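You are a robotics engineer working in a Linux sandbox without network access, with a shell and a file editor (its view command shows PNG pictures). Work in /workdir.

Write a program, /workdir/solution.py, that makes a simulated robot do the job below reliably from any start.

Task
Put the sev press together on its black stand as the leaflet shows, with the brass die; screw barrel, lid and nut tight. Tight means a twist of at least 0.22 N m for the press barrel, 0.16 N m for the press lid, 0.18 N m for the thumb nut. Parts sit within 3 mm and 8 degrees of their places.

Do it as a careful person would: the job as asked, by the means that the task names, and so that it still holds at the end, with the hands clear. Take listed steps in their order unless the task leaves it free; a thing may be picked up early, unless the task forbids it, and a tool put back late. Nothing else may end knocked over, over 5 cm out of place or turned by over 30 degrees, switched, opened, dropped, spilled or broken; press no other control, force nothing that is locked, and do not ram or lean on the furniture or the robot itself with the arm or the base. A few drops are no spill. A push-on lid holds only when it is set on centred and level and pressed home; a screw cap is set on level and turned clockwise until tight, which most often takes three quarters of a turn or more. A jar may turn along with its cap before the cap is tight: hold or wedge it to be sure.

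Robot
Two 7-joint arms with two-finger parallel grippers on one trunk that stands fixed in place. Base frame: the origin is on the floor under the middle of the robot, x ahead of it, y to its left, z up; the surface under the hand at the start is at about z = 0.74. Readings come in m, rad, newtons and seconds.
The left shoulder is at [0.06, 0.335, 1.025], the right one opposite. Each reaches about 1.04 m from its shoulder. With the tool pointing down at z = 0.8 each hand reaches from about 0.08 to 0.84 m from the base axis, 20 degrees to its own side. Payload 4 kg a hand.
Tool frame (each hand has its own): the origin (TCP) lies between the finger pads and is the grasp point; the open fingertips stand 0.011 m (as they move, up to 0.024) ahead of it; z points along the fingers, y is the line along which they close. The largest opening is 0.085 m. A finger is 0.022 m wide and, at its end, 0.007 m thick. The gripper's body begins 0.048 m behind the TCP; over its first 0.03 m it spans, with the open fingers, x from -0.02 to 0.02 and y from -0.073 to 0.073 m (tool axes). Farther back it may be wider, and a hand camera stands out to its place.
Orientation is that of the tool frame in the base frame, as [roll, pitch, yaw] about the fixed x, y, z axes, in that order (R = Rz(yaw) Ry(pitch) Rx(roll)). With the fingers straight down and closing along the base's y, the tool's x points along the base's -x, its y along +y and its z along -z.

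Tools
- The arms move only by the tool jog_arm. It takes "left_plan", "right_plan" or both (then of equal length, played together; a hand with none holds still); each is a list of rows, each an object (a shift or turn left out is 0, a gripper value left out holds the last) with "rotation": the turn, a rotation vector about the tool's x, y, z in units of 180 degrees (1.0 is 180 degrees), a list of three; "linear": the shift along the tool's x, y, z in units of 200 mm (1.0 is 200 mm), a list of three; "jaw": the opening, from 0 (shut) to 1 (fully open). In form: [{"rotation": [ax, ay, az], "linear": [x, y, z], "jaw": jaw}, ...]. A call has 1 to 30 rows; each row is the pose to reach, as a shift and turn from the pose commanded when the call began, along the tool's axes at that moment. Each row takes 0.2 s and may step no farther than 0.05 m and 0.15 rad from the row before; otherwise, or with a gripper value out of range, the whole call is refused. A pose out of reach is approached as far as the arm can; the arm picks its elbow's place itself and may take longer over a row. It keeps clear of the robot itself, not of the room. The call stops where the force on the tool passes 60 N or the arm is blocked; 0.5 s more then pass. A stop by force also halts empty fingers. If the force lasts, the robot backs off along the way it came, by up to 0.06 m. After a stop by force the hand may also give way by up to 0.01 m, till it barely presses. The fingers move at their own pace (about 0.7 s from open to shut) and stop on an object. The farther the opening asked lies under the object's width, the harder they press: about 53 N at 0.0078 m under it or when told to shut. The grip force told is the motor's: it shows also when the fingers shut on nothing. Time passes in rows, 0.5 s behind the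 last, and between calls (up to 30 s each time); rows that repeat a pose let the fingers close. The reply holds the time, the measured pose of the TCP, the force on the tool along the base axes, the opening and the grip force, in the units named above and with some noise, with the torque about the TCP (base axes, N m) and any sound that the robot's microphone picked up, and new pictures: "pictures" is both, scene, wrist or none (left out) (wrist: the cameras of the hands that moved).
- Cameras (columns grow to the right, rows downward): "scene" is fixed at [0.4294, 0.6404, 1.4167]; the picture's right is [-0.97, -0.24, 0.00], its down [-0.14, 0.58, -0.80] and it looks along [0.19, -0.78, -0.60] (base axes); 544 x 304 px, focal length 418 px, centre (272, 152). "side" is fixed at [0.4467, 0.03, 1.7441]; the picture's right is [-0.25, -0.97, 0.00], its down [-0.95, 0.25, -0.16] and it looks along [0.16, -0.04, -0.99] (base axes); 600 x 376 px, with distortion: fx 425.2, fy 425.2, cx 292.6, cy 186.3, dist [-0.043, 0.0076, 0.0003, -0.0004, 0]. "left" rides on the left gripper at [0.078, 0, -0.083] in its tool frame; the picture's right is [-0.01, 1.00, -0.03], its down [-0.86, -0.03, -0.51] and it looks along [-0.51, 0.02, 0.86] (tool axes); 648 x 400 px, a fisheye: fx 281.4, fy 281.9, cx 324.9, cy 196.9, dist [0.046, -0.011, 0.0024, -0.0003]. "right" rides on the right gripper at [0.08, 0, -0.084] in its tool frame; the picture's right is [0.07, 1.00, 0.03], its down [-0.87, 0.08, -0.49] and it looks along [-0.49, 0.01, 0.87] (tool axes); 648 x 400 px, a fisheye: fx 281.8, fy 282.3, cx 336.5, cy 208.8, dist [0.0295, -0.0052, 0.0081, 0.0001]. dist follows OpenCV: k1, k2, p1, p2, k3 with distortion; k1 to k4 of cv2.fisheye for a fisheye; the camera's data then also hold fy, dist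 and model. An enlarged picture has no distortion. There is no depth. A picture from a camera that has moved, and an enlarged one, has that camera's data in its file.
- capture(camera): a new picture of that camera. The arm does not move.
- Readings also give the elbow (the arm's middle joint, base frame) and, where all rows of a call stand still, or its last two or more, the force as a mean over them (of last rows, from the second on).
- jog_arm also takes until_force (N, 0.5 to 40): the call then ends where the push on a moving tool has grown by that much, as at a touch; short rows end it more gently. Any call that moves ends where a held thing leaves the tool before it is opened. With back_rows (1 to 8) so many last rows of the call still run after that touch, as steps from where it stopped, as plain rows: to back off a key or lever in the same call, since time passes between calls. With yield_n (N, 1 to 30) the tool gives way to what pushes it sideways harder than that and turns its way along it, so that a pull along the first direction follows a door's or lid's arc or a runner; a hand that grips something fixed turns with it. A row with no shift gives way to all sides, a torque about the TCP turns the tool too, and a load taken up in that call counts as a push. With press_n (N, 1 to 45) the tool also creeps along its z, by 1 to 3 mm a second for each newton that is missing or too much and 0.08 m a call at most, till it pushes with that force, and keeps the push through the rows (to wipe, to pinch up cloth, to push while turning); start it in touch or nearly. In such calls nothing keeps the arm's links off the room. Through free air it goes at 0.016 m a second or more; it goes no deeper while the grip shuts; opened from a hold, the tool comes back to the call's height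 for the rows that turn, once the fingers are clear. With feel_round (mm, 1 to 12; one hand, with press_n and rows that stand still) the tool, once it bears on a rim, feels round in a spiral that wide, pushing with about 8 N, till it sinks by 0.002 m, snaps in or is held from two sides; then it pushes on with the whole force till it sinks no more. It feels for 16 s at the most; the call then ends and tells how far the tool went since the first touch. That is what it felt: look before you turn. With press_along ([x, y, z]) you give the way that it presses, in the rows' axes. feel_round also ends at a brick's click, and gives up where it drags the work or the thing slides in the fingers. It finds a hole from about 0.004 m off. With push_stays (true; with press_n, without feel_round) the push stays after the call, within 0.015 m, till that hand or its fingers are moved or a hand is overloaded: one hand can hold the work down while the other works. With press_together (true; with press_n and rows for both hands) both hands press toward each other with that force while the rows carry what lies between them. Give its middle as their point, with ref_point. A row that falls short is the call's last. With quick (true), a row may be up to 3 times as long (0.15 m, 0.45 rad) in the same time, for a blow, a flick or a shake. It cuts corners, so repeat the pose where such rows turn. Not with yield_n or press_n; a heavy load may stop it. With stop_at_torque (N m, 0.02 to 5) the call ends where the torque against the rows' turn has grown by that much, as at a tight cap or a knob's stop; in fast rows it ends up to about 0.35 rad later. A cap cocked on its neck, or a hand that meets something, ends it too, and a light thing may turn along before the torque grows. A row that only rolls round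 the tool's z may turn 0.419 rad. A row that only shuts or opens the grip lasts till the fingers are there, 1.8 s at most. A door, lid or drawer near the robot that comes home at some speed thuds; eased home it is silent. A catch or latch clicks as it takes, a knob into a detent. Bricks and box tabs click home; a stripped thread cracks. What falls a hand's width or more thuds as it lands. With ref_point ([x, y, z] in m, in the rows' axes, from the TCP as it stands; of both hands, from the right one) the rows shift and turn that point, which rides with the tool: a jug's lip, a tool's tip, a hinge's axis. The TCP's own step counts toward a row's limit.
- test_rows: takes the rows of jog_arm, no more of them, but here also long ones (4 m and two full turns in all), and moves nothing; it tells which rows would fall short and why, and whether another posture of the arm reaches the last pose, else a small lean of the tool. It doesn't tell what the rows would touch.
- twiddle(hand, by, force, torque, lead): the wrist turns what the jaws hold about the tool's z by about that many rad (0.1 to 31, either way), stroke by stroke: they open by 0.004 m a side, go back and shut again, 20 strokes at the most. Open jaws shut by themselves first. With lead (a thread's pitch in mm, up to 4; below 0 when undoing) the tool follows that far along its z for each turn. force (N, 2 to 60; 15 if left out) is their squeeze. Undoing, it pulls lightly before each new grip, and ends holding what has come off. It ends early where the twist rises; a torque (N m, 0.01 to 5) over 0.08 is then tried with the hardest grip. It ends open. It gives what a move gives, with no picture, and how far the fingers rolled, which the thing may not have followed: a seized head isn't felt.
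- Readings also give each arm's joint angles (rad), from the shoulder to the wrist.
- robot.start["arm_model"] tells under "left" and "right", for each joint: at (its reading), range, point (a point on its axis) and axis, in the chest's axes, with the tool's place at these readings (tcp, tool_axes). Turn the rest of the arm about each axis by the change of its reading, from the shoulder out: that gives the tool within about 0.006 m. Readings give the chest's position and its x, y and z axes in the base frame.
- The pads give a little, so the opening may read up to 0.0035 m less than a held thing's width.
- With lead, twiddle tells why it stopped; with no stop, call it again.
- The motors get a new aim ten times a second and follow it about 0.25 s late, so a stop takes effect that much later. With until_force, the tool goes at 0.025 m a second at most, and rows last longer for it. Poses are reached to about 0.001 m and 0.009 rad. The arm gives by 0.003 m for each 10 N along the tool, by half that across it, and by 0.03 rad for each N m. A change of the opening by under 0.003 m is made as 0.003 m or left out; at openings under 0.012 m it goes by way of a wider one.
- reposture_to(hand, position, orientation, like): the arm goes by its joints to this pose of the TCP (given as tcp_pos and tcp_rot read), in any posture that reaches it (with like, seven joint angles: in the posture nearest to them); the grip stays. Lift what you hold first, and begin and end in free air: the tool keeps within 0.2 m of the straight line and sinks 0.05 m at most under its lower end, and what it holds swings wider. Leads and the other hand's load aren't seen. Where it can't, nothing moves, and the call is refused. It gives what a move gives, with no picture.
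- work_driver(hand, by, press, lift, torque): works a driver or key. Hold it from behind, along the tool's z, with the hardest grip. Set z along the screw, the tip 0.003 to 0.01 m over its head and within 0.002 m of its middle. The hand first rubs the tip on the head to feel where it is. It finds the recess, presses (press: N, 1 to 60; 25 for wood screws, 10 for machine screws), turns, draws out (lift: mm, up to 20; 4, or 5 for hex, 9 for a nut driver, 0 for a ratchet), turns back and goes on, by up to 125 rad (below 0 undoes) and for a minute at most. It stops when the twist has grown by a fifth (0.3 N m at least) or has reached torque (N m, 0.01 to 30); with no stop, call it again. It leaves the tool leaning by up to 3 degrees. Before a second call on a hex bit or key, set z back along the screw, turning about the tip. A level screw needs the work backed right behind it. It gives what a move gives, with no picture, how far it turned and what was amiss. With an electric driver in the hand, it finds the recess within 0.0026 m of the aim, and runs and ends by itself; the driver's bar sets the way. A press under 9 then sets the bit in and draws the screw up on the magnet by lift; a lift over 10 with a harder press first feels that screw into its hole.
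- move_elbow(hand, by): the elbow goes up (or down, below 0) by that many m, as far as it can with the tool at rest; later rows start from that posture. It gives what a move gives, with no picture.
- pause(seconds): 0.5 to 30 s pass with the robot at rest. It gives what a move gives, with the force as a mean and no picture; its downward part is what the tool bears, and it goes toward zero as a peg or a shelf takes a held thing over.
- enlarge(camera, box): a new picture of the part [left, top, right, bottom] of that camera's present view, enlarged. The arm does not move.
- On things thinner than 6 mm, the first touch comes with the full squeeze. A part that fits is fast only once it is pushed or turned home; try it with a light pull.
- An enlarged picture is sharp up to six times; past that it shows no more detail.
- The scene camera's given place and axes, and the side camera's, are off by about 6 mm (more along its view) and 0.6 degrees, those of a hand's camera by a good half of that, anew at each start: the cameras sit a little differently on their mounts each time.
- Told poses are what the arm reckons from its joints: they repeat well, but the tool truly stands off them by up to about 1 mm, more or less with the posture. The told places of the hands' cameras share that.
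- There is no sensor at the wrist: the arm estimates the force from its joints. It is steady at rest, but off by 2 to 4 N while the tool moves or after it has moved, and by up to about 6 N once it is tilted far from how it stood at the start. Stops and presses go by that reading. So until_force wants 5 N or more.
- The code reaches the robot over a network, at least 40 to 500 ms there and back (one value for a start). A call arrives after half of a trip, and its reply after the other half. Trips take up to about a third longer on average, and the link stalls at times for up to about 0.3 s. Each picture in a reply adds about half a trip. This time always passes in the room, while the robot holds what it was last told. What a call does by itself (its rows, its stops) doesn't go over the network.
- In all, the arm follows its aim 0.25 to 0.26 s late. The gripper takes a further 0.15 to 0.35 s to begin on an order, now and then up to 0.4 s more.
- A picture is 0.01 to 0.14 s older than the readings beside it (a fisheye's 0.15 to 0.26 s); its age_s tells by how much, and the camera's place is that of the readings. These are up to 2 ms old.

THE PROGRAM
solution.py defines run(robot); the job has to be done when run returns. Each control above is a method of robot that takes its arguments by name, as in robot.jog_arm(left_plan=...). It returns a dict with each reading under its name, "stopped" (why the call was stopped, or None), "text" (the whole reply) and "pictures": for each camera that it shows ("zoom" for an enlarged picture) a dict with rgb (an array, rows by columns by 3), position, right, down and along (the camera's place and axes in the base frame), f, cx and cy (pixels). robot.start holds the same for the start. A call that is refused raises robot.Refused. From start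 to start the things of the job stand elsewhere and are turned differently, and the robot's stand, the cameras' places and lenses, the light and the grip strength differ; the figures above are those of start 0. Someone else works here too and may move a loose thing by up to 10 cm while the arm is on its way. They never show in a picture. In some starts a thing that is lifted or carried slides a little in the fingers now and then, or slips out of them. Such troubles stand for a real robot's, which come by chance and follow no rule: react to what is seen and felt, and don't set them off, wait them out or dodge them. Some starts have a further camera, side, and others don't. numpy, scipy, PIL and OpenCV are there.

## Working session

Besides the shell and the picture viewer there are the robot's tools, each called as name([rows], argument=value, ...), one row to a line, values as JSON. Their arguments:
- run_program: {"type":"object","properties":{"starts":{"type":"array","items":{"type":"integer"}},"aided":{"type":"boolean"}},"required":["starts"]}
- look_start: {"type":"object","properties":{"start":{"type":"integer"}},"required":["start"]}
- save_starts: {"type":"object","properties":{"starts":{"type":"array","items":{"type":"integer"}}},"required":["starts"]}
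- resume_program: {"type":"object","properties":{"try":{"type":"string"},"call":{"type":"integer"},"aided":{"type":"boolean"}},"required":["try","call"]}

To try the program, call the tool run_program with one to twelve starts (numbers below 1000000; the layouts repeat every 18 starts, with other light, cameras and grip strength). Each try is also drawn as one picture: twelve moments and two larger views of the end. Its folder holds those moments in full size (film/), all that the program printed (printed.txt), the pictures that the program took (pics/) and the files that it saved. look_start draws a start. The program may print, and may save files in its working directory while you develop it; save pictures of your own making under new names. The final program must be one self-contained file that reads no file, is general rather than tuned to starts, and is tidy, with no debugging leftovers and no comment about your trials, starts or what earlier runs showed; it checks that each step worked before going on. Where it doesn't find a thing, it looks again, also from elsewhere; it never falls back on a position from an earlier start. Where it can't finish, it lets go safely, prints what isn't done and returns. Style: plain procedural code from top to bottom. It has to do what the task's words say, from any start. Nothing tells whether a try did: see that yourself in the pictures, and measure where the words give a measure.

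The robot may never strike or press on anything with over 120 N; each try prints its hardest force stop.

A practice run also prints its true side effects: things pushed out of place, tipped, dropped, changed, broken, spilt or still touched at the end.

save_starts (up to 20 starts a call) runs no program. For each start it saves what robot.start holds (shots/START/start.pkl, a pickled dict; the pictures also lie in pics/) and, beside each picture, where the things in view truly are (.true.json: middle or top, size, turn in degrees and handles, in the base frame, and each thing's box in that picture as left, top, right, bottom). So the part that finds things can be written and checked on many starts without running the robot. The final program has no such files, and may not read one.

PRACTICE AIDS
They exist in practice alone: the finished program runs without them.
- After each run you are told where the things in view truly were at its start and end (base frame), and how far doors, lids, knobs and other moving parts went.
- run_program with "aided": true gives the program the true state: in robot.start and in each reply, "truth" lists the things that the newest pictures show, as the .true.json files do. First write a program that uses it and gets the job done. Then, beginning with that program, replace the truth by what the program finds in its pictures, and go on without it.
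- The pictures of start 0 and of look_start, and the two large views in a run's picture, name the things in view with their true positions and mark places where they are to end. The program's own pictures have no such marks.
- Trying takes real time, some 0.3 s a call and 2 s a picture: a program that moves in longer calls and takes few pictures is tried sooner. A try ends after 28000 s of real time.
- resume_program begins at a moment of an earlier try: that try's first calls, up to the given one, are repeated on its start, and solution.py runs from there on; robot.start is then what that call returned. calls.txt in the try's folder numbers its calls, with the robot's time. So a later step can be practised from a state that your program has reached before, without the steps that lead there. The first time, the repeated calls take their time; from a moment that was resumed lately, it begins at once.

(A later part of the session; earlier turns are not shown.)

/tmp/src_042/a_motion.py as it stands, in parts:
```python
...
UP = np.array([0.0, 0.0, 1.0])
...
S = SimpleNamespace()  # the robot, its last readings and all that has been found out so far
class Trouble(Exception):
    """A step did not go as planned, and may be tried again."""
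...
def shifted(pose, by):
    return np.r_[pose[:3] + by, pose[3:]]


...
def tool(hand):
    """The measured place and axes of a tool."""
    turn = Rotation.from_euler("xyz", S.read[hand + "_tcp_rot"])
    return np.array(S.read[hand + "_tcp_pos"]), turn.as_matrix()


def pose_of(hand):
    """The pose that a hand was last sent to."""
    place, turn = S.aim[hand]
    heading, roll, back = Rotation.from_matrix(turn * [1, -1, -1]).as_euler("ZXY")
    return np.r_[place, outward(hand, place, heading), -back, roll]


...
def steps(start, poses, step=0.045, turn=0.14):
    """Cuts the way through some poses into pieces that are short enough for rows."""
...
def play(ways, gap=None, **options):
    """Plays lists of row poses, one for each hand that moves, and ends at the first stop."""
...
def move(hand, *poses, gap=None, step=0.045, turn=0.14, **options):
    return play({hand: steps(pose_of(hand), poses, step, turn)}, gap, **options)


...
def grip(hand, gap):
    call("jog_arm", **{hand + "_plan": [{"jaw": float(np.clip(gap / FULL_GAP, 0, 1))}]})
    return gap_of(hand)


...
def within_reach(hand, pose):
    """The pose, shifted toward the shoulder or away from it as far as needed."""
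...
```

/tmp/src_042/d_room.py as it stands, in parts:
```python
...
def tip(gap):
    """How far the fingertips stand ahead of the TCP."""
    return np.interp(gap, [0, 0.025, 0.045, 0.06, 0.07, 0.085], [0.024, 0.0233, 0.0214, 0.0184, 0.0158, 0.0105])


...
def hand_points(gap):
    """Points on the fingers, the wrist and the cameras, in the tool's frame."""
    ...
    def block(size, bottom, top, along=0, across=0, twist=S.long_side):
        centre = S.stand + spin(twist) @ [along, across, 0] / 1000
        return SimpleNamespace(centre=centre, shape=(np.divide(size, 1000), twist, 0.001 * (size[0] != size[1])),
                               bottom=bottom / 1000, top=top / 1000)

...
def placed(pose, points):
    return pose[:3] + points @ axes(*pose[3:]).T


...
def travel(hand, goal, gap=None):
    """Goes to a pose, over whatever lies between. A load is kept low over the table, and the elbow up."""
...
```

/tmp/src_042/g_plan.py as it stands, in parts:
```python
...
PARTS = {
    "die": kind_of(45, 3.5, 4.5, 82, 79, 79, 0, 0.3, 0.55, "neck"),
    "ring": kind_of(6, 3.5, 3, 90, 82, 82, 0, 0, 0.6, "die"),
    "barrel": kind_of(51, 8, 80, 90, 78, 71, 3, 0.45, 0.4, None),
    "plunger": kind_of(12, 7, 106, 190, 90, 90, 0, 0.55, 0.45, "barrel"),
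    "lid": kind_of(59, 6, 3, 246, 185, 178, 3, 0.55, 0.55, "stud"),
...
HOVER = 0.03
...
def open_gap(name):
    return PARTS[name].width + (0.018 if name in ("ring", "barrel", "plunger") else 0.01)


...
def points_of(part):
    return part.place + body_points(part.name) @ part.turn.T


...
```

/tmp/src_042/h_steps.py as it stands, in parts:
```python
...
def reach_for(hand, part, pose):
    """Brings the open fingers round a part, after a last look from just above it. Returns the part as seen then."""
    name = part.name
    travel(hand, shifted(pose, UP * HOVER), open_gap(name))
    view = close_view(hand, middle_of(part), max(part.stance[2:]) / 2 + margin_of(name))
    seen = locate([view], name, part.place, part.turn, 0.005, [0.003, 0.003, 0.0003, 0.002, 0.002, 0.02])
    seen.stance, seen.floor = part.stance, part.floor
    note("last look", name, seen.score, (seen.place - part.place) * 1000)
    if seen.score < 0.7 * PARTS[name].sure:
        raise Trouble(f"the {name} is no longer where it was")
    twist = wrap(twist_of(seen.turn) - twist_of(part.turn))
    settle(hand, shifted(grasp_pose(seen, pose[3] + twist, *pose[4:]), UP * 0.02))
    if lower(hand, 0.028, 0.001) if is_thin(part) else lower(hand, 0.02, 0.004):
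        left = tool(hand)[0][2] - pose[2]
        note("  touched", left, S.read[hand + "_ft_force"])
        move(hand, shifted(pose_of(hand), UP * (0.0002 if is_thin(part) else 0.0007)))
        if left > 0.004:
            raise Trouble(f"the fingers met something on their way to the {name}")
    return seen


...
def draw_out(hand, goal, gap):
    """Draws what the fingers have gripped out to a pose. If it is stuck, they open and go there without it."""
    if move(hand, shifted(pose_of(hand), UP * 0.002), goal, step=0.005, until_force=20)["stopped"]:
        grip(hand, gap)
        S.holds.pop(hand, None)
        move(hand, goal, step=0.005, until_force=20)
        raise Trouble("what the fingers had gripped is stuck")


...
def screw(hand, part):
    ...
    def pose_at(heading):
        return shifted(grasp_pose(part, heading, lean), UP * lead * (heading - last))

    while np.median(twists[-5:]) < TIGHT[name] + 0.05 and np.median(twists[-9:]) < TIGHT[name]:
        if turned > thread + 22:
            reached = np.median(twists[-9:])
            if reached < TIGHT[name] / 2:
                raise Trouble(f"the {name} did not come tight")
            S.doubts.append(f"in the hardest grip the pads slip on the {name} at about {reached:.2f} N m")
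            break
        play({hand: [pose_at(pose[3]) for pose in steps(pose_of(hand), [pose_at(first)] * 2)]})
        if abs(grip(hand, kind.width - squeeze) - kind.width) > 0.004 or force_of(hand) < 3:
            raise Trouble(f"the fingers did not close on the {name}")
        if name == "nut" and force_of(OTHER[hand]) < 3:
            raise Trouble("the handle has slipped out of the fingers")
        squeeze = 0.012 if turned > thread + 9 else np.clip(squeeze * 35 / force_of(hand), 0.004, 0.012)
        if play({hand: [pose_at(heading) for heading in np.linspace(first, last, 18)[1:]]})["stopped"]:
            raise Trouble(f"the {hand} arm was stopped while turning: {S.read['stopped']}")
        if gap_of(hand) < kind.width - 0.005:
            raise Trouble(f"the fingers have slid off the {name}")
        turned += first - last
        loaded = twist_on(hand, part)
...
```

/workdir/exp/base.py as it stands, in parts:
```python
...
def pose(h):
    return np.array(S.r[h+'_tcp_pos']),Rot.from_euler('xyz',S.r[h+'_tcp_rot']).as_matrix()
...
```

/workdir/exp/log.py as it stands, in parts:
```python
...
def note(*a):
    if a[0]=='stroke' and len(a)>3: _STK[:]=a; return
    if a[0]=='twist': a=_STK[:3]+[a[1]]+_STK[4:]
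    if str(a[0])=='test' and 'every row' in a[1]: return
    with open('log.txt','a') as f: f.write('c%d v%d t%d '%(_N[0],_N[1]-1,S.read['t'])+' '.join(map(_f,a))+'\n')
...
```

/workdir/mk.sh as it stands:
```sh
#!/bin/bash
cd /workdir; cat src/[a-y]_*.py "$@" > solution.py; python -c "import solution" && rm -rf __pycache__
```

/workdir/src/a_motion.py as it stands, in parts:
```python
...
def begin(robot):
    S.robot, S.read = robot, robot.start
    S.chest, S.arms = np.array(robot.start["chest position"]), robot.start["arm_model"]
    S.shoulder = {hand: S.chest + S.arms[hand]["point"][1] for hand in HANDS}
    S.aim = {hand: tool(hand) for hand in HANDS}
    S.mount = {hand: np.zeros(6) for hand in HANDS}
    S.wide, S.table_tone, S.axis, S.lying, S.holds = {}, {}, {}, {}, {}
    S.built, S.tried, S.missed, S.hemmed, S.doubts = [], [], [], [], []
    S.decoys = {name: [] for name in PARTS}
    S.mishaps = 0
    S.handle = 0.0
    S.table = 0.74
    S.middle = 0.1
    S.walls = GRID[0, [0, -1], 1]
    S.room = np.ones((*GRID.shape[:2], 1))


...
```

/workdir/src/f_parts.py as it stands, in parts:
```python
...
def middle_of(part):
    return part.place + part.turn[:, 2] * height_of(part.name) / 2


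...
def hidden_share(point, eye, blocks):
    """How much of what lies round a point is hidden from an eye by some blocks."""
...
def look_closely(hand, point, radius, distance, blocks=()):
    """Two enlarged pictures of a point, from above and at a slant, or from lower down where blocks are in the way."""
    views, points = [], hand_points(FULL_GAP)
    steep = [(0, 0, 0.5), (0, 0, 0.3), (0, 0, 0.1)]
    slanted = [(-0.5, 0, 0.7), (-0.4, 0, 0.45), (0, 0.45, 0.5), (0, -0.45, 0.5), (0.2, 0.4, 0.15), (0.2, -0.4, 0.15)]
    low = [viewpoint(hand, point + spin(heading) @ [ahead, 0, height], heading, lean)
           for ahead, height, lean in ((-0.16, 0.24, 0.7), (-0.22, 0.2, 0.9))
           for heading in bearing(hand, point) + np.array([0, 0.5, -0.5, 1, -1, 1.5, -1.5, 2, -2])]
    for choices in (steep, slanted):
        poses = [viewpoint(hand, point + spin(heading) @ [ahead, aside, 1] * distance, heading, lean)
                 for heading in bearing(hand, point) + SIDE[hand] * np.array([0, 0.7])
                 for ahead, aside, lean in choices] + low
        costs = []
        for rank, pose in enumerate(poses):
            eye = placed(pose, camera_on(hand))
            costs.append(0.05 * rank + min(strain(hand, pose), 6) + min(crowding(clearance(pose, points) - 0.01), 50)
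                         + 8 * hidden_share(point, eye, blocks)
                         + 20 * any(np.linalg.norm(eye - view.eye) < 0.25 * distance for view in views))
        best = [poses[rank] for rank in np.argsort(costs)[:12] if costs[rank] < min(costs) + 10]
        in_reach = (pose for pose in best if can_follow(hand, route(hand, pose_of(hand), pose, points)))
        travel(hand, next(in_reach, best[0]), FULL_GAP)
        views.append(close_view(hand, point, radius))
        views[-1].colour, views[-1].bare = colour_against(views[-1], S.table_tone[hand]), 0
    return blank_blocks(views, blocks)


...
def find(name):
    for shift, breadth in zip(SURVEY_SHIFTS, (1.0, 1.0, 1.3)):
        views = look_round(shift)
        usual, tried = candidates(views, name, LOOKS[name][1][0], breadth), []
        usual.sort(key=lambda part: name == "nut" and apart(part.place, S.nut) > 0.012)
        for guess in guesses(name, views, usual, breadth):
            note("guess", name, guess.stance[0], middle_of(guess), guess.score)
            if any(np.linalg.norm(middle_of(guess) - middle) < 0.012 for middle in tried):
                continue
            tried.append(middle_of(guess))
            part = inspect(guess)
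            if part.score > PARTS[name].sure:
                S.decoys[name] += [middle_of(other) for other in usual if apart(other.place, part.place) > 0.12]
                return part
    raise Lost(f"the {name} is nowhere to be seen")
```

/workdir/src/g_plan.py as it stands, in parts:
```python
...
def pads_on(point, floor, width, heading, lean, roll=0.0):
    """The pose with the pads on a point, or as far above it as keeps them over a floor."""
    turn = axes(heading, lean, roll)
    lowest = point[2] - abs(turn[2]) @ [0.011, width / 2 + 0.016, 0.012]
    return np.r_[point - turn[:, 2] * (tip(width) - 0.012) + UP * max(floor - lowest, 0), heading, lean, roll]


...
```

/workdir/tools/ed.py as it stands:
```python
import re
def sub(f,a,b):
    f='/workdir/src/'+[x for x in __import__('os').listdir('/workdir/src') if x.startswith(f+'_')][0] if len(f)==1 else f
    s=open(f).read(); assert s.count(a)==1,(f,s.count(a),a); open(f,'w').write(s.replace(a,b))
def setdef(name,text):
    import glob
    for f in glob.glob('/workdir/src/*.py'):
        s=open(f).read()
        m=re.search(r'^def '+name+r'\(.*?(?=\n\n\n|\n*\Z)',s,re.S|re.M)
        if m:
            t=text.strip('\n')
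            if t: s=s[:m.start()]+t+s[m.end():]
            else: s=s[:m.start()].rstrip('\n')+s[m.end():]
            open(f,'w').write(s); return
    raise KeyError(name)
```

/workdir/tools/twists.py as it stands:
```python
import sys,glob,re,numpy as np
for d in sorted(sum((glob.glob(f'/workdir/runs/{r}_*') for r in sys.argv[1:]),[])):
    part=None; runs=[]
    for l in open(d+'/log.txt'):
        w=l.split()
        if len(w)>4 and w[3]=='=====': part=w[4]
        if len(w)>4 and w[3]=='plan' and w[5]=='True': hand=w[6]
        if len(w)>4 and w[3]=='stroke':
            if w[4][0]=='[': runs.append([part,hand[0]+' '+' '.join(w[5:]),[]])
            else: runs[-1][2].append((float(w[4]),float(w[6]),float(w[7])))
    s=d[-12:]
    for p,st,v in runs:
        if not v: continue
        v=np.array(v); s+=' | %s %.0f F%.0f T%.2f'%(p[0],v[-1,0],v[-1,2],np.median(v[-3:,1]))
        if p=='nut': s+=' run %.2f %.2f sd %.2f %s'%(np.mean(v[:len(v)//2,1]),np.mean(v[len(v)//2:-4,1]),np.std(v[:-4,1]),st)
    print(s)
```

```bash
cd /workdir && python - <<'EOF'
exec(open('tools/ed.py').read())
sub('g','''    return np.r_[point - turn[:, 2] * (tip(width) - 0.012) + UP * max(floor - lowest, 0), heading, lean, roll]''',
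'''    up_the_pads = UP - turn[:, 1] * turn[2, 1]
    rise = up_the_pads / up_the_pads[2] * max(floor - lowest, 0)
    return np.r_[point - turn[:, 2] * (tip(width) - 0.012) + rise, heading, lean, roll]''')
sub('h','''    travel(hand, shifted(pose, UP * HOVER), open_gap(name))
    view = close_view''','''    over_top = points_of(part)[:, 2].max() + 0.008 - placed(pose, hand_points(open_gap(name)))[:, 2].min()
    travel(hand, within_reach(hand, shifted(pose, UP * max(over_top, HOVER))), open_gap(name))
    if over_top > HOVER and move(hand, shifted(pose, UP * HOVER), step=0.005, until_force=10)["stopped"]:
        move(hand, shifted(pose_of(hand), UP * 0.005))
        raise Trouble(f"the fingers met something above the {name}")
    view = close_view''')
sub('h','''        grip(hand, gap)
        S.holds.pop(hand, None)
        move(hand, goal''','''        S.stuck.append(tool(hand)[0])
        grip(hand, gap)
        S.holds.pop(hand, None)
        move(hand, goal''')
sub('a','''S.built, S.tried, S.missed, S.hemmed, S.doubts = [], [], [], [], []''','''S.built, S.tried, S.missed, S.stuck, S.hemmed, S.doubts = [], [], [], [], [], []''')
sub('f','''            if part.score > PARTS[name].sure:
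''','''            fixed = sum(np.linalg.norm(middle_of(part) - place) < 0.035 for place in S.stuck) > 1
            if part.score > PARTS[name].sure and not fixed:
''')
sub('h','''        play({hand: [pose_at(pose[3]) for pose in steps(pose_of(hand), [pose_at(first)] * 2)]})
''','''        play({hand: [pose_at(pose[3]) for pose in steps(pose_of(hand), [pose_at(first)] * 2)]})
        if np.linalg.norm(pose_of(hand) - pose_at(first)) > 0.02:
            raise Trouble(f"the {hand} arm fell short in swinging round the {name}")
''')
sub('f','''                         + 8 * hidden_share(point, eye, blocks)''','''                         + 8 * hidden_share(point, eye, [block for block in blocks if max(block.shape[0]) > 0.02])''')
EOF
grep -n "lower(\|until_force" src/*.py | cut -c1-150; sed -n '/^def reach_for/,/^def load_view/p' src/h_steps.py
```

```text
src/h_steps.py:19:def lower(hand, by, step=0.002):
src/h_steps.py:21:    return move(hand, shifted(pose_of(hand), -UP * by), step=step, until_force=7)["stopped"]
src/h_steps.py:29:    if over_top > HOVER and move(hand, shifted(pose, UP * HOVER), step=0.005, until_force=10)["stopped"]:
src/h_steps.py:40:    if lower(hand, 0.028, 0.001) if is_thin(part) else lower(hand, 0.02, 0.004):
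src/h_steps.py:79:    if move(hand, shifted(pose_of(hand), UP * 0.002), goal, step=0.005, until_force=20)["stopped"]:
src/h_steps.py:83:        move(hand, goal, step=0.005, until_force=20)
src/h_steps.py:144:    lower(hand, 0.038)
src/h_steps.py:161:            if play({hand: way}, until_force=7)["stopped"] or is_thin(part) and lower(hand, 0.006, 0.001):
src/h_steps.py:204:            lower(hand, foot_height(hand) - home)
src/h_steps.py:233:        lower(hand, foot_height(hand) - end + beyond)
src/h_steps.py:256:        if not lower(hand, 0.022, 0.004):
def reach_for(hand, part, pose):
    """Brings the open fingers round a part, after a last look from just above it. Returns the part as seen then."""
    name = part.name
    over_top = points_of(part)[:, 2].max() + 0.008 - placed(pose, hand_points(open_gap(name)))[:, 2].min()
    travel(hand, within_reach(hand, shifted(pose, UP * max(over_top, HOVER))), open_gap(name))
    if over_top > HOVER and move(hand, shifted(pose, UP * HOVER), step=0.005, until_force=10)["stopped"]:
        move(hand, shifted(pose_of(hand), UP * 0.005))
        raise Trouble(f"the fingers met something above the {name}")
    view = close_view(hand, middle_of(part), max(part.stance[2:]) / 2 + margin_of(name))
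    seen = locate([view], name, part.place, part.turn, 0.005, [0.003, 0.003, 0.0003, 0.002, 0.002, 0.02])
    seen.stance, seen.floor = part.stance, part.floor
    note("last look", name, seen.score, (seen.place - part.place) * 1000)
    if seen.score < 0.7 * PARTS[name].sure:
        raise Trouble(f"the {name} is no longer where it was")
    twist = wrap(twist_of(seen.turn) - twist_of(part.turn))
    settle(hand, shifted(grasp_pose(seen, pose[3] + twist, *pose[4:]), UP * 0.02))
    if lower(hand, 0.028, 0.001) if is_thin(part) else lower(hand, 0.02, 0.004):
        left = tool(hand)[0][2] - pose[2]
        note("  touched", left, S.read[hand + "_ft_force"])
        move(hand, shifted(pose_of(hand), UP * (0.0002 if is_thin(part) else 0.0007)))
        if left > 0.004:
            raise Trouble(f"the fingers met something on their way to the {name}")
    return seen


def load_view(hand):
```

```bash
cd /workdir && python - <<'EOF'
exec(open('tools/ed.py').read())
sub('h','''    travel(hand, within_reach(hand, shifted(pose, UP * max(over_top, HOVER))), open_gap(name))
    if over_top > HOVER and move(hand, shifted(pose, UP * HOVER), step=0.005, until_force=10)["stopped"]:
        move(hand, shifted(pose_of(hand), UP * 0.005))
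        raise Trouble(f"the fingers met something above the {name}")
''','''    clear = within_reach(hand, shifted(pose, UP * max(over_top, HOVER)))
    travel(hand, clear, open_gap(name))
    blocked = over_top > HOVER and move(hand, shifted(pose, UP * HOVER), step=0.005, until_force=10)["stopped"]
''')
sub('h','''    if seen.score < 0.7 * PARTS[name].sure:
        raise Trouble(f"the {name} is no longer''','''    if blocked or seen.score < 0.7 * PARTS[name].sure:
        move(hand, clear, step=0.01)
        raise Trouble(f"the {name} is no longer''')
sub('h','''note("last look", name, seen.score,''','''note("last look", name, blocked, seen.score,''')
EOF
python tools/final.py && ./mk.sh exp/log.py
```

```text
attrs never read set()
lines 2008 longest 120 over 130: 0 over 120: 0
```

run_program(starts=[210,211,212,213,214,215,216,217,221,225], aided=true)

```text
start 210: the program ran to its end; ended at 1430 s after 712 calls; force stops 0; side effects: none; picture: runs/044_start210/film.png
truly, at the start (base frame, m): fine sev die middle [0.717, 0.271, 0.744], turned 98.0 degrees; sealing ring middle [0.631, 0.378, 0.742], turned 163.0 degrees; press plunger middle [0.615, -0.028, 0.816], turned 165.0 degrees; rubber buffer middle [0.524, 0.189, 0.745], turned 99.0 degrees; press handle middle [0.471, 0.028, 0.747], turned 171.0 degrees; steel washer middle [0.39, 0.174, 0.753], turned -83.0 degrees; press barrel middle [0.74, 0.089, 0.767], turned 83.0 degrees; press lid middle [0.442, -0.031, 0.747], turned -105.0 degrees; thumb nut middle [0.769, -0.052, 0.744], turned 45.0 degrees; star die middle [0.487, 0.296, 0.744], turned -103.0 degrees; washer rest middle [0.39, 0.174, 0.745], turned -83.0 degrees; ribbon die middle [0.569, 0.443, 0.744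], turned -107.0 degrees; wide spacer middle [0.52, 0.554, 0.75], turned -146.0 degrees; narrow spacer middle [0.615, 0.513, 0.744], turned -59.0 degrees
truly, at the end (base frame, m): fine sev die middle [0.646, 0.111, 0.823], turned 83.0 degrees; sealing ring middle [0.646, 0.111, 0.824], turned 148.0 degrees; press plunger middle [0.646, 0.111, 0.906], turned 78.0 degrees; rubber buffer middle [0.646, 0.111, 0.941], turned 96.0 degrees; press handle middle [0.646, 0.111, 0.962], turned 88.0 degrees; steel washer middle [0.646, 0.111, 0.972], turned -61.0 degrees; press barrel middle [0.646, 0.111, 0.868], turned -102.0 degrees; press lid middle [0.646, 0.111, 0.925], turned 15.0 degrees; thumb nut middle [0.646, 0.111, 0.979], turned -68.0 degrees; star die middle [0.487, 0.296, 0.744], turned -103.0 degrees; ribbon die middle [0.569, 0.443, 0.744], turned -107.0 degrees; wide spacer middle [0.52, 0.554, 0.75], turned -146.0 degrees; narrow spacer middle [0.615, 0.513, 0.744], turned -59.0 degrees; end collar middle [0.512, 0.612, 0.742], turned -122.0 degrees; narrow spacer middle [0.621, 0.579, 0.744], turned -87.0 degrees; washer rest middle [0.39, 0.174, 0.745], turned -83.0 degrees
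The press is together, with barrel, lid and nut tight.

start 211: the program ran to its end; ended at 1475 s after 757 calls; force stops 0; side effects: none; picture: runs/044_start211/film.png
truly, at the start (base frame, m): fine sev die middle [0.639, 0.427, 0.741], turned 179.0 degrees; sealing ring middle [0.771, 0.222, 0.739], turned -163.0 degrees; press plunger middle [0.671, -0.201, 0.813], turned 112.0 degrees; rubber buffer middle [0.456, 0.081, 0.742], turned -95.0 degrees; press handle middle [0.76, -0.058, 0.744], turned -69.0 degrees; steel washer middle [0.479, -0.059, 0.75], turned -125.0 degrees; press barrel middle [0.622, 0.198, 0.764], turned 9.0 degrees; press lid middle [0.639, -0.023, 0.744], turned 29.0 degrees; thumb nut middle [0.646, -0.146, 0.741], turned 57.0 degrees; washer rest middle [0.481, -0.06, 0.742], turned -136.0 degrees; star die middle [0.523, 0.281, 0.741], turned -72.0 degrees; ribbon die middle [0.584, 0.342, 0.741], turned -102.0 degrees; wide spacer middle [0.508, 0.459, 0.747], turned -38.0 degrees
truly, at the end (base frame, m): fine sev die middle [0.673, 0.083, 0.82], turned 147.0 degrees; sealing ring middle [0.672, 0.083, 0.821], turned 126.0 degrees; press plunger middle [0.672, 0.083, 0.903], turned -4.0 degrees; rubber buffer middle [0.672, 0.082, 0.938], turned -63.0 degrees; press handle middle [0.672, 0.083, 0.959], turned -85.0 degrees; steel washer middle [0.672, 0.083, 0.969], turned -57.0 degrees; press barrel middle [0.672, 0.083, 0.865], turned -67.0 degrees; press lid middle [0.672, 0.083, 0.922], turned 169.0 degrees; thumb nut middle [0.672, 0.083, 0.976], turned 35.0 degrees; wide spacer middle [0.508, 0.459, 0.747], turned -38.0 degrees; star die middle [0.523, 0.281, 0.741], turned -72.0 degrees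; ribbon die middle [0.584, 0.342, 0.741], turned -102.0 degrees; washer rest middle [0.481, -0.06, 0.742], turned -136.0 degrees; narrow spacer middle [0.569, 0.494, 0.741], turned -53.0 degrees; end collar middle [0.516, 0.554, 0.739], turned -104.0 degrees; narrow spacer middle [0.586, 0.549, 0.741], turned -39.0 degrees
a part has slipped out of the fingers; trying again
The press is together, with barrel, lid and nut tight.

start 212: the program ran to its end; ended at 1420 s after 736 calls; force stops 0; side effects: none; picture: runs/044_start212/film.png
truly, at the start (base frame, m): fine sev die middle [0.662, 0.099, 0.74], turned -148.0 degrees; sealing ring middle [0.741, -0.191, 0.738], turned -67.0 degrees; press plunger middle [0.564, -0.359, 0.812], turned 56.0 degrees; rubber buffer middle [0.62, -0.164, 0.741], turned 56.0 degrees; press handle middle [0.524, -0.151, 0.743], turned 127.0 degrees; steel washer middle [0.464, 0.068, 0.749], turned -117.0 degrees; press barrel middle [0.894, 0.173, 0.763], turned 91.0 degrees; press lid middle [0.64, -0.272, 0.743], turned -9.0 degrees; thumb nut middle [0.739, -0.081, 0.74], turned -10.0 degrees; star die middle [0.55, 0.145, 0.74], turned -78.0 degrees; ribbon die middle [0.563, 0.277, 0.74], turned -109.0 degrees; washer rest middle [0.464, 0.068, 0.741], turned -118.0 degrees; wide spacer middle [0.605, 0.337, 0.746], turned -81.0 degrees; narrow spacer middle [0.638, 0.388, 0.74], turned -95.0 degrees; end collar middle [0.593, 0.426, 0.738], turned -71.0 degrees; narrow spacer middle [0.722, 0.377, 0.74], turned -104.0 degrees
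truly, at the end (base frame, m): fine sev die middle [0.665, -0.048, 0.819], turned -159.0 degrees; sealing ring middle [0.664, -0.047, 0.82], turned -77.0 degrees; press plunger middle [0.665, -0.048, 0.902], turned 167.0 degrees; rubber buffer middle [0.664, -0.047, 0.937], turned 41.0 degrees; press handle middle [0.665, -0.048, 0.958], turned -93.0 degrees; steel washer middle [0.664, -0.048, 0.968], turned -71.0 degrees; press barrel middle [0.664, -0.047, 0.864], turned -77.0 degrees; press lid middle [0.664, -0.047, 0.921], turned -170.0 degrees; thumb nut middle [0.665, -0.048, 0.975], turned 149.0 degrees; ribbon die middle [0.563, 0.277, 0.74], turned -109.0 degrees; star die middle [0.55, 0.145, 0.74], turned -78.0 degrees; wide spacer middle [0.605, 0.337, 0.746], turned -81.0 degrees; washer rest middle [0.464, 0.068, 0.741], turned -118.0 degrees; narrow spacer middle [0.638, 0.388, 0.74], turned -95.0 degrees; end collar middle [0.593, 0.426, 0.738], turned -71.0 degrees; end collar middle [0.547, 0.496, 0.738], turned -143.0 degrees
The press is together, with barrel, lid and nut tight.

start 213: the program ran to its end; ended at 1692 s after 729 calls; force stops 0; side effects: none; picture: runs/044_start213/film.png
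truly, at the start (base frame, m): fine sev die middle [0.687, -0.19, 0.744], turned 6.0 degrees; sealing ring middle [0.786, 0.074, 0.743], turned -44.0 degrees; press plunger middle [0.598, -0.113, 0.817], turned 1.0 degrees; rubber buffer middle [0.513, -0.158, 0.746], turned -76.0 degrees; press handle middle [0.474, 0.05, 0.748], turned 123.0 degrees; steel washer middle [0.786, -0.185, 0.754], turned -73.0 degrees; press barrel middle [0.755, 0.209, 0.768], turned -133.0 degrees; press lid middle [0.656, 0.238, 0.748], turned -112.0 degrees; thumb nut middle [0.675, 0.096, 0.745], turned -37.0 degrees; ribbon die middle [0.536, 0.297, 0.744], turned -113.0 degrees; star die middle [0.583, 0.202, 0.744], turned -92.0 degrees; narrow spacer middle [0.633, 0.356, 0.745], turned -43.0 degrees; wide spacer middle [0.565, 0.427, 0.751], turned -45.0 degrees; end collar middle [0.533, 0.487, 0.743], turned -144.0 degrees; knurled nut middle [0.729, 0.362, 0.744], turned -96.0 degrees; narrow spacer middle [0.621, 0.504, 0.745], turned -48.0 degrees
truly, at the end (base frame, m): fine sev die middle [0.674, -0.016, 0.823], turned 20.0 degrees; sealing ring middle [0.673, -0.016, 0.825], turned -108.0 degrees; press plunger middle [0.674, -0.016, 0.907], turned 81.0 degrees; rubber buffer middle [0.673, -0.016, 0.942], turned -105.0 degrees; press handle middle [0.674, -0.016, 0.963], turned 91.0 degrees; steel washer middle [0.674, -0.017, 0.973], turned -57.0 degrees; press barrel middle [0.673, -0.016, 0.869], turned -76.0 degrees; press lid middle [0.673, -0.016, 0.926], turned 34.0 degrees; thumb nut middle [0.674, -0.016, 0.98], turned -81.0 degrees; ribbon die middle [0.536, 0.297, 0.744], turned -113.0 degrees; star die middle [0.583, 0.202, 0.744], turned -92.0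 degrees; wide spacer middle [0.565, 0.427, 0.751], turned -45.0 degrees; narrow spacer middle [0.633, 0.356, 0.745], turned -43.0 degrees; end collar middle [0.533, 0.487, 0.743], turned -144.0 degrees; narrow spacer middle [0.621, 0.504, 0.745], turned -48.0 degrees; knurled nut middle [0.729, 0.362, 0.744], turned -96.0 degrees
The press is together, with barrel, lid and nut tight.

start 214: the program ran to its end; ended at 1410 s after 728 calls; force stops 0; side effects: none; picture: runs/044_start214/film.png
truly, at the start (base frame, m): fine sev die middle [0.46, 0.019, 0.754], turned 162.0 degrees; sealing ring middle [0.457, 0.099, 0.752], turned 48.0 degrees; press plunger middle [0.754, 0.007, 0.826], turned -151.0 degrees; rubber buffer middle [0.778, -0.29, 0.755], turned -43.0 degrees; press handle middle [0.577, -0.168, 0.757], turned 69.0 degrees; steel washer middle [0.528, 0.077, 0.763], turned -64.0 degrees; press barrel middle [0.678, 0.235, 0.777], turned 129.0 degrees; press lid middle [0.522, -0.152, 0.757], turned 160.0 degrees; thumb nut middle [0.692, -0.071, 0.754], turned 158.0 degrees; washer rest middle [0.524, 0.075, 0.755], turned -77.0 degrees; star die middle [0.481, 0.276, 0.754], turned -98.0 degrees; ribbon die middle [0.586, 0.371, 0.754], turned -61.0 degrees; wide spacer middle [0.543, 0.441, 0.76], turned -87.0 degrees
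truly, at the end (base frame, m): fine sev die middle [0.634, 0.058, 0.833], turned 132.0 degrees; sealing ring middle [0.634, 0.058, 0.834], turned 52.0 degrees; press plunger middle [0.634, 0.057, 0.916], turned -102.0 degrees; rubber buffer middle [0.634, 0.058, 0.951], turned -11.0 degrees; press handle middle [0.634, 0.057, 0.972], turned 89.0 degrees; steel washer middle [0.634, 0.057, 0.982], turned -53.0 degrees; press barrel middle [0.634, 0.058, 0.878], turned -75.0 degrees; press lid middle [0.634, 0.058, 0.935], turned 9.0 degrees; thumb nut middle [0.634, 0.057, 0.989], turned -1.0 degrees; star die middle [0.481, 0.276, 0.754], turned -98.0 degrees; wide spacer middle [0.543, 0.441, 0.76], turned -87.0 degrees; ribbon die middle [0.586, 0.371, 0.754], turned -61.0 degrees; end collar middle [0.543, 0.513, 0.752], turned -139.0 degrees; narrow spacer middle [0.616, 0.473, 0.754], turned -91.0 degrees; narrow spacer middle [0.626, 0.526, 0.754], turned -93.0 degrees; knurled nut middle [0.667, 0.488, 0.754], turned -64.0 degrees
the lid is no longer where it was; trying again
The press is together, with barrel, lid and nut tight.

start 215: the program ran to its end; ended at 1484 s after 733 calls; force stops 0; side effects: none; picture: runs/044_start215/film.png
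truly, at the start (base frame, m): fine sev die middle [0.538, -0.243, 0.741], turned 110.0 degrees; sealing ring middle [0.493, 0.21, 0.74], turned 108.0 degrees; press plunger middle [0.496, -0.079, 0.814], turned -138.0 degrees; rubber buffer middle [0.382, 0.261, 0.743], turned -154.0 degrees; press handle middle [0.407, 0.11, 0.745], turned 172.0 degrees; steel washer middle [0.613, 0.007, 0.751], turned -50.0 degrees; press barrel middle [0.8, 0.373, 0.764], turned 118.0 degrees; press lid middle [0.656, 0.305, 0.745], turned -143.0 degrees; thumb nut middle [0.545, 0.03, 0.742], turned -145.0 degrees; ribbon die middle [0.479, 0.426, 0.741], turned -97.0 degrees; star die middle [0.596, 0.355, 0.741], turned -101.0 degrees; washer rest middle [0.613, 0.007, 0.743], turned -46.0 degrees; wide spacer middle [0.513, 0.553, 0.748], turned -92.0 degrees
truly, at the end (base frame, m): fine sev die middle [0.661, 0.132, 0.82], turned 104.0 degrees; sealing ring middle [0.661, 0.133, 0.822], turned 104.0 degrees; press plunger middle [0.661, 0.133, 0.904], turned -97.0 degrees; rubber buffer middle [0.661, 0.133, 0.938], turned 156.0 degrees; press handle middle [0.661, 0.133, 0.96], turned -87.0 degrees; steel washer middle [0.661, 0.133, 0.969], turned -70.0 degrees; press barrel middle [0.661, 0.133, 0.866], turned -112.0 degrees; press lid middle [0.661, 0.133, 0.922], turned 44.0 degrees; thumb nut middle [0.661, 0.133, 0.976], turned 80.0 degrees; ribbon die middle [0.479, 0.426, 0.741], turned -97.0 degrees; wide spacer middle [0.513, 0.553, 0.748], turned -92.0 degrees; star die middle [0.596, 0.355, 0.741], turned -101.0 degrees; narrow spacer middle [0.597, 0.551, 0.742], turned -100.0 degrees; end collar middle [0.545, 0.624, 0.74], turned -55.0 degrees;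 washer rest middle [0.613, 0.007, 0.743], turned -46.0 degrees; knurled nut middle [0.693, 0.502, 0.741], turned -82.0 degrees
the left arm fell short in swinging round the barrel; trying again
The press is together, with barrel, lid and nut tight.

start 216: the program ran to its end; ended at 1748 s after 901 calls; force stops 0; side effects: none; picture: runs/044_start216/film.png
truly, at the start (base frame, m): fine sev die middle [0.563, 0.061, 0.745], turned -4.0 degrees; sealing ring middle [0.779, -0.19, 0.744], turned 43.0 degrees; press plunger middle [0.579, -0.04, 0.818], turned 28.0 degrees; rubber buffer middle [0.504, -0.127, 0.747], turned -121.0 degrees; press handle middle [0.676, -0.208, 0.749], turned 25.0 degrees; steel washer middle [0.813, 0.059, 0.755], turned -102.0 degrees; press barrel middle [0.744, 0.163, 0.769], turned 156.0 degrees; press lid middle [0.581, -0.195, 0.749], turned -12.0 degrees; thumb nut middle [0.64, 0.054, 0.746], turned -4.0 degrees; ribbon die middle [0.591, 0.273, 0.745], turned -54.0 degrees; star die middle [0.581, 0.133, 0.745], turned -91.0 degrees; wide spacer middle [0.633, 0.376, 0.752], turned -109.0 degrees; narrow spacer middle [0.691, 0.331, 0.746], turned -97.0 degrees; end collar middle [0.609, 0.456, 0.744], turned -82.0 degrees; knurled nut middle [0.772, 0.292, 0.746], turned -68.0 degrees; narrow spacer middle [0.718, 0.413, 0.746], turned -86.0 degrees
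truly, at the end (base frame, m): fine sev die middle [0.692, -0.059, 0.824], turned -42.0 degrees; sealing ring middle [0.693, -0.06, 0.826], turned 33.0 degrees; press plunger middle [0.692, -0.06, 0.908], turned 74.0 degrees; rubber buffer middle [0.692, -0.06, 0.943], turned -106.0 degrees; press handle middle [0.692, -0.06, 0.964], turned 83.0 degrees; steel washer middle [0.692, -0.06, 0.974], turned -111.0 degrees; press barrel middle [0.692, -0.06, 0.87], turned -81.0 degrees; press lid middle [0.692, -0.06, 0.927], turned 171.0 degrees; thumb nut middle [0.692, -0.06, 0.981], turned 50.0 degrees; ribbon die middle [0.591, 0.273, 0.745], turned -54.0 degrees; star die middle [0.581, 0.133, 0.745], turned -91.0 degrees; wide spacer middle [0.633, 0.376, 0.752], turned -109.0 degrees; narrow spacer middle [0.691, 0.331, 0.746], turned -97.0 degrees; end collar middle [0.609, 0.456, 0.744], turned -82.0 degrees; narrow spacer middle [0.718, 0.413, 0.746], turned -86.0 degrees; knurled nut middle [0.772, 0.292, 0.746], turned -68.0 degrees
the lid is no longer where it was; trying again
The press is together, but in the hardest grip the pads slip on the barrel at about 0.13 N m; in the hardest grip the pads slip on the nut at about 0.12 N m.

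start 217: the program ran to its end; ended at 1445 s after 706 calls; force stops 0; side effects: none; picture: runs/044_start217/film.png
truly, at the start (base frame, m): fine sev die middle [0.758, -0.184, 0.745], turned 122.0 degrees; sealing ring middle [0.497, 0.084, 0.744], turned 13.0 degrees; press plunger middle [0.673, -0.12, 0.818], turned 163.0 degrees; rubber buffer middle [0.569, 0.005, 0.747], turned 135.0 degrees; press handle middle [0.505, -0.278, 0.749], turned 168.0 degrees; steel washer middle [0.463, -0.015, 0.755], turned 128.0 degrees; press barrel middle [0.717, 0.239, 0.768], turned -176.0 degrees; press lid middle [0.57, 0.147, 0.749], turned -175.0 degrees; thumb nut middle [0.789, 0.003, 0.746], turned -177.0 degrees; washer rest middle [0.468, -0.012, 0.747], turned -49.0 degrees; star die middle [0.543, 0.256, 0.745], turned -106.0 degrees; ribbon die middle [0.568, 0.324, 0.745], turned -49.0 degrees; wide spacer middle [0.535, 0.418, 0.752], turned -95.0 degrees
truly, at the end (base frame, m): fine sev die middle [0.667, 0.061, 0.824], turned 155.0 degrees; sealing ring middle [0.667, 0.061, 0.826], turned -6.0 degrees; press plunger middle [0.667, 0.06, 0.908], turned -100.0 degrees; rubber buffer middle [0.667, 0.06, 0.942], turned 121.0 degrees; press handle middle [0.666, 0.06, 0.964], turned -90.0 degrees; steel washer middle [0.667, 0.06, 0.973], turned 63.0 degrees; press barrel middle [0.667, 0.06, 0.87], turned 13.0 degrees; press lid middle [0.667, 0.06, 0.926], turned 23.0 degrees; thumb nut middle [0.667, 0.06, 0.98], turned 86.0 degrees; wide spacer middle [0.535, 0.418, 0.752], turned -95.0 degrees; ribbon die middle [0.568, 0.324, 0.745], turned -49.0 degrees; star die middle [0.543, 0.256, 0.745], turned -106.0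 degrees; narrow spacer middle [0.619, 0.447, 0.746], turned -45.0 degrees; washer rest middle [0.468, -0.012, 0.747], turned -49.0 degrees; end collar middle [0.576, 0.567, 0.744], turned -50.0 degrees; narrow spacer middle [0.634, 0.537, 0.746], turned -76.0 degrees
The press is together, with barrel, lid and nut tight.

start 221: the program ran to its end; ended at 1797 s after 991 calls; force stops 0; side effects: none; picture: runs/044_start221/film.png
truly, at the start (base frame, m): fine sev die middle [0.535, -0.074, 0.74], turned -6.0 degrees; sealing ring middle [0.588, -0.157, 0.739], turned -49.0 degrees; press plunger middle [0.622, -0.305, 0.813], turned -59.0 degrees; rubber buffer middle [0.738, 0.12, 0.742], turned -45.0 degrees; press handle middle [0.707, -0.269, 0.744], turned -58.0 degrees; steel washer middle [0.728, 0.197, 0.75], turned -68.0 degrees; press barrel middle [0.636, 0.111, 0.767], turned 115.0 degrees; press lid middle [0.55, -0.256, 0.744], turned -163.0 degrees; thumb nut middle [0.551, 0.077, 0.741], turned 59.0 degrees; star die middle [0.566, 0.193, 0.74], turned -38.0 degrees; ribbon die middle [0.55, 0.293, 0.74], turned -112.0 degrees
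truly, at the end (base frame, m): fine sev die middle [0.694, -0.008, 0.819], turned 17.0 degrees; sealing ring middle [0.694, -0.008, 0.821], turned -41.0 degrees; press plunger middle [0.693, -0.009, 0.903], turned -9.0 degrees; rubber buffer middle [0.694, -0.009, 0.937], turned -11.0 degrees; press handle middle [0.693, -0.009, 0.959], turned 91.0 degrees; steel washer middle [0.694, -0.009, 0.969], turned -120.0 degrees; press barrel middle [0.694, -0.008, 0.865], turned 26.0 degrees; press lid middle [0.694, -0.008, 0.921], turned 1.0 degrees; thumb nut middle [0.693, -0.009, 0.976], turned -70.0 degrees; ribbon die middle [0.55, 0.293, 0.74], turned -112.0 degrees; wide spacer middle [0.535, 0.406, 0.747], turned -102.0 degrees; star die middle [0.566, 0.193, 0.74], turned -38.0 degrees; end collar middle [0.634, 0.419, 0.739], turned -88.0 degrees; narrow spacer middle [0.679, 0.381, 0.741], turned -32.0 degrees; narrow spacer middle [0.679, 0.463, 0.741], turned -102.0 degrees; washer rest middle [0.731, 0.197, 0.742], turned -67.0 degrees
a part has slipped out of the fingers; trying again
the ring would not go on; trying again
a part has slipped out of the fingers; trying again
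The press is together, with barrel, lid and nut tight.

start 225: the program ran to its end; ended at 1980 s after 859 calls; force stops 0; side effects: none; picture: runs/044_start225/film.png
truly, at the start (base frame, m): fine sev die middle [0.535, 0.027, 0.741], turned -29.0 degrees; sealing ring middle [0.551, 0.105, 0.739], turned -134.0 degrees; press plunger middle [0.531, -0.228, 0.813], turned -27.0 degrees; rubber buffer middle [0.604, -0.125, 0.742], turned -72.0 degrees; press handle middle [0.698, -0.271, 0.744], turned 147.0 degrees; steel washer middle [0.487, -0.363, 0.75], turned 140.0 degrees; press barrel middle [0.75, 0.258, 0.764], turned 66.0 degrees; press lid middle [0.782, 0.118, 0.744], turned 161.0 degrees; thumb nut middle [0.627, 0.181, 0.741], turned 124.0 degrees; star die middle [0.557, 0.255, 0.741], turned -87.0 degrees; ribbon die middle [0.615, 0.343, 0.741], turned -106.0 degrees; wide spacer middle [0.549, 0.462, 0.747], turned -138.0 degrees; washer rest middle [0.491, -0.363, 0.742], turned -61.0 degrees; narrow spacer middle [0.651, 0.443, 0.741], turned -103.0 degrees; knurled nut middle [0.72, 0.461, 0.741], turned -127.0 degrees
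truly, at the end (base frame, m): fine sev die middle [0.675, 0.056, 0.82], turned -35.0 degrees; sealing ring middle [0.675, 0.056, 0.821], turned -121.0 degrees; press plunger middle [0.676, 0.057, 0.903], turned -13.0 degrees; rubber buffer middle [0.676, 0.056, 0.938], turned -82.0 degrees; press handle middle [0.676, 0.057, 0.959], turned -94.0 degrees; steel washer middle [0.676, 0.057, 0.969], turned -60.0 degrees; press barrel middle [0.676, 0.056, 0.865], turned -86.0 degrees; press lid middle [0.676, 0.056, 0.922], turned -9.0 degrees; thumb nut middle [0.676, 0.057, 0.976], turned 23.0 degrees; wide spacer middle [0.549, 0.462, 0.747], turned -138.0 degrees; star die middle [0.557, 0.255, 0.741], turned -87.0 degrees; washer rest middle [0.491, -0.363, 0.742], turned -61.0 degrees; ribbon die middle [0.615, 0.343, 0.741], turned -106.0 degrees; narrow spacer middle [0.651, 0.443, 0.741], turned -103.0 degrees; end collar middle [0.559, 0.569, 0.739], turned -138.0 degrees; narrow spacer middle [0.62, 0.553, 0.741], turned -37.0 degrees
the fingers have slid off the lid; trying again
the nut did not come tight; trying again
The press is together, with barrel, lid and nut tight.
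```

```bash
cd /workdir; python tools/twists.py 044 2>/dev/null | cut -c1-200; grep -E "stroke" runs/044_start216/log.txt | awk '{ if ($5 ~ /\[/) printf "\n%s\n",$0; else printf "%s:%s(%s,%s) ",$5,$7,$8,$9}' | cut -c1-1500; echo; grep -E "TROUBLE|CRASH|>> \['|SHORT" runs/044_start2{15,21,25}/log.txt | cut -c10-200
```

```text
044_start210 | b 24 F31 T0.94 | l 20 F41 T0.98 | n 42 F43 T0.45 run -0.01 0.03 sd 0.08 r 1.65 0.25 0.65]
044_start211 | b 20 F32 T0.88 | l 20 F42 T0.59 | n 43 F30 T0.44 run -0.00 0.01 sd 0.05 r 1.6 0.2 0.65]
044_start212 | b 22 F44 T0.80 | l 20 F43 T1.32 | n 45 F41 T0.23 run 0.03 0.08 sd 0.09 l -0.16 -1.76 0.65]
044_start213 | b 20 F22 T0.47 | l 36 F22 T0.18 | n 43 F22 T0.26 run 0.01 0.02 sd 0.06 l -0.12 -1.72 0.65]
044_start214 | b 20 F38 T0.79 | l 18 F34 T0.64 | n 43 F35 T0.42 run 0.05 0.03 sd 0.05 r 1.8 0.2 0.65]
044_start215 | b 20 F33 T0.69 | l 20 F37 T0.55 | n 49 F32 T0.19 run 0.01 0.13 sd 0.13 l -0.12 -1.92 0.5]
044_start216 | b 38 F49 T0.19 | l 20 F30 T0.35 | n 60 F49 T0.13 run 0.02 0.07 sd 0.07 l -0.36 -1.36 0.5]
044_start217 | b 20 F29 T0.44 | l 20 F34 T1.14 | n 42 F28 T0.36 run 0.03 0.03 sd 0.03 r 1.58 0.18 0.65]
044_start221 | b 22 F45 T0.32 | l 20 F49 T0.64 | n 42 F37 T0.29 run 0.02 0.04 sd 0.08 r 1.47 0.27 0.5]
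044_start225 | b 24 F36 T0.28 | l 26 F36 T0.01 | l 6 F30 T0.51 | n 61 F89 T-0.02 run 0.04 0.08 sd 0.07 l -0.22 -1.82 0.5] | n 6 F36 T0.31 run 0.15 nan sd nan l -0.22 -1.62 0.5]

c176 v79 t359 stroke [-2.2 0.44 -1.56 0.5]
2:0.0235(18.6,0.0094) 4:-0.006(42.3,0.0077) 6:-0.078(27.6,0.0092) 8:0.0118(38.4,0.0081) 10:-0.1861(28.8,0.0078) 12:0.059(27.4,0.0095) 14:-0.0543(42.9,0.0077) 16:0.2775(27.9,0.0093) 18:-0.1092(38.9,0.0083) 20:-0.0163(34.5,0.0083) 22:0.1219(38.2,0.0076) 24:-0.2111(28.6,0.0091) 26:-0.1509(42.9,0.012) 28:0.0786(49.1,0.012) 30:0.2321(48.7,0.012) 32:0.1329(48.9,0.012) 34:0.2651(48.7,0.012) 36:0.1505(48.9,0.012) 38:0.1883(48.7,0.012) 
c393 v131 t778 stroke [-2.27 1.41 -0.59 0.5]
2:0.1207(20.8,0.0085) 4:0.0104(38.2,0.0079) 6:0.0357(33.7,0.0081) 8:-0.0128(33.8,0.0083) 10:-0.062(33.9,0.0086) 12:-0.0179(38.6,0.008) 14:-0.0329(27.7,0.0082) 16:0.4655(34.4,0.0081) 18:0.3536(33.6,0.0074) 20:0.3106(29.6,0.0088) 
c637 v202 t1167 stroke [-1.01 -0.36 -1.36 0.5]
1:-0.007(18.5,0.0095) 2:0.0155(38.8,0.0086) 3:0.0153(33.9,0.0091) 4:0.0182(38.2,0.0082) 5:-0.0051(28.9,0.0098) 6:0.0257(38.9,0.0088) 7:0.0229(38.3,0.008) 8:0.0216(34.9,0.008) 9:0.0121(34.6,0.0081) 10:0.0702(34.2,0.0084) 11:0.0233(38,0.0077) 12:0.0075(29.1,0.0094) 13:0.0256(38.7,0.0084) 14:0.0105(29.3,0.0101) 15:-0.0356(39.4,0.009) 16:0.0151(38.6,0.0083) 17:0.0138(35,0.0083) 18:0.0159(38.5,0.0076) 19:0.035(29.4,0.009) 20:0.0279(38.3,0.0081) 21:0.0326(29.4,0.0096) 22:0.0339(42.9,0.0077) 23:0.0659(29.8,0.0091) 24:0.0281(38.4,0.0083) 25:-0.0041(28.9,0.0099) 26:0.0268(39.5,0.0089) 27:-0.0107(38.4,0.008) 28:0.0069(34.7,0.0081) 29:0.0845(34.3,0.0083) 30:0.046(38.4,0.0076) 31:0.0234(28.9,0.0092) 32:0.0303(37.3,0.0087) 33:0.0694(34.3,0.009) 34:0.0171(38.3,0.0081) 35:0.0264(29.1,0.0097) 36:0.0308(39.8,0.0086) 37:-0.0066(38.3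,0.0079) 38:0.3124(27.5,0.0079) 39:0.3464(27.9,0.0097) 40:0.1866(38,0.0086) 41:0.1271(34.4,0.0089) 42:0.1486(38.2,0.0082) 43:0.0633(28.8,0.0099) 44:-0.1099(48.5,0.009) 45:-0.009(39.8,0.0082) 46:-0.0274(30.3,0.0097) 47:0.0493(43.9,0.0079) 48:0.0086(30.8,0.012) 49:0.0833(48.5,0.012) 50:-0.0126(47.9,0.012) 51:0.0328(48.4,0.012) 52:0.1644(48.9,0.012) 53:0.0809(48.8,0.012) 54:-0.0747(48.3,0.012) 55:0.1223(48.6,0.012) 56:0.0655(49.3,0.012) 57:0.1167(49,0.012) 58:0.1267(48.6,0.012) 59:0.0223(47.9,0.012) 60:0.1839(49,0.012) 

start215/log.txt:c201 v80 t432    >> ['left hand out of reach, approached as far as the arm can: row 8 (row 8: joint 1 at its end (1 is at the should']
start215/log.txt:c201 v80 t432 TROUBLE the left arm fell short in swinging round the barrel
start215/log.txt:c205 v80 t437    >> ['left hand out of reach, approached as far as the arm can: row 2 (row 2: joint 1 at its end (1 is at the should']
start215/log.txt:c452 v137 t922 SHORT [1.94 -0.98 -0.2] 0.0021
start215/log.txt:c592 v190 t1133 SHORT [-2.07 0.45 1.54] 0.0066
start221/log.txt:c117 v58 t265    >> ['heard: thud', 'stopped in row 10 (right hand): the held thing left the tool; the commanded pose is now the measured one']
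start221/log.txt:c117 v58 t265 TROUBLE a part has slipped out of the fingers
start221/log.txt:c250 v82 t451 TROUBLE the ring would not go on
start221/log.txt:c389 v119 t684 SHORT [-0.73 -3.36 0.34] 0.0058
start221/log.txt:c461 v132 t853 SHORT [0.95 -0.08 -1.89] 0.0118
start221/log.txt:c523 v153 t936    >> ['stopped in row 6 (right hand): the held thing left the tool; the commanded pose is now the measured one']
start221/log.txt:c523 v153 t936 TROUBLE a part has slipped out of the fingers
start221/log.txt:c577 v172 t1019 SHORT [-0.85 -0.12 2.03] 0.0058
start221/log.txt:c645 v185 t1169 SHORT [-0.97 -1.93 0.79] 0.0044
start221/log.txt:c691 v203 t1234 SHORT [0.04 1.25 -1.6] 0.0038
start221/log.txt:c753 v223 t1329 SHORT [-0.69 1.16 -1.5] 0.0045
start221/log.txt:c820 v245 t1418 SHORT [0.76 -0.75 2.99] 0.0094
start225/log.txt:c403 v117 t965 TROUBLE the fingers have slid off the lid
start225/log.txt:c791 v193 t1830 TROUBLE the nut did not come tight
```

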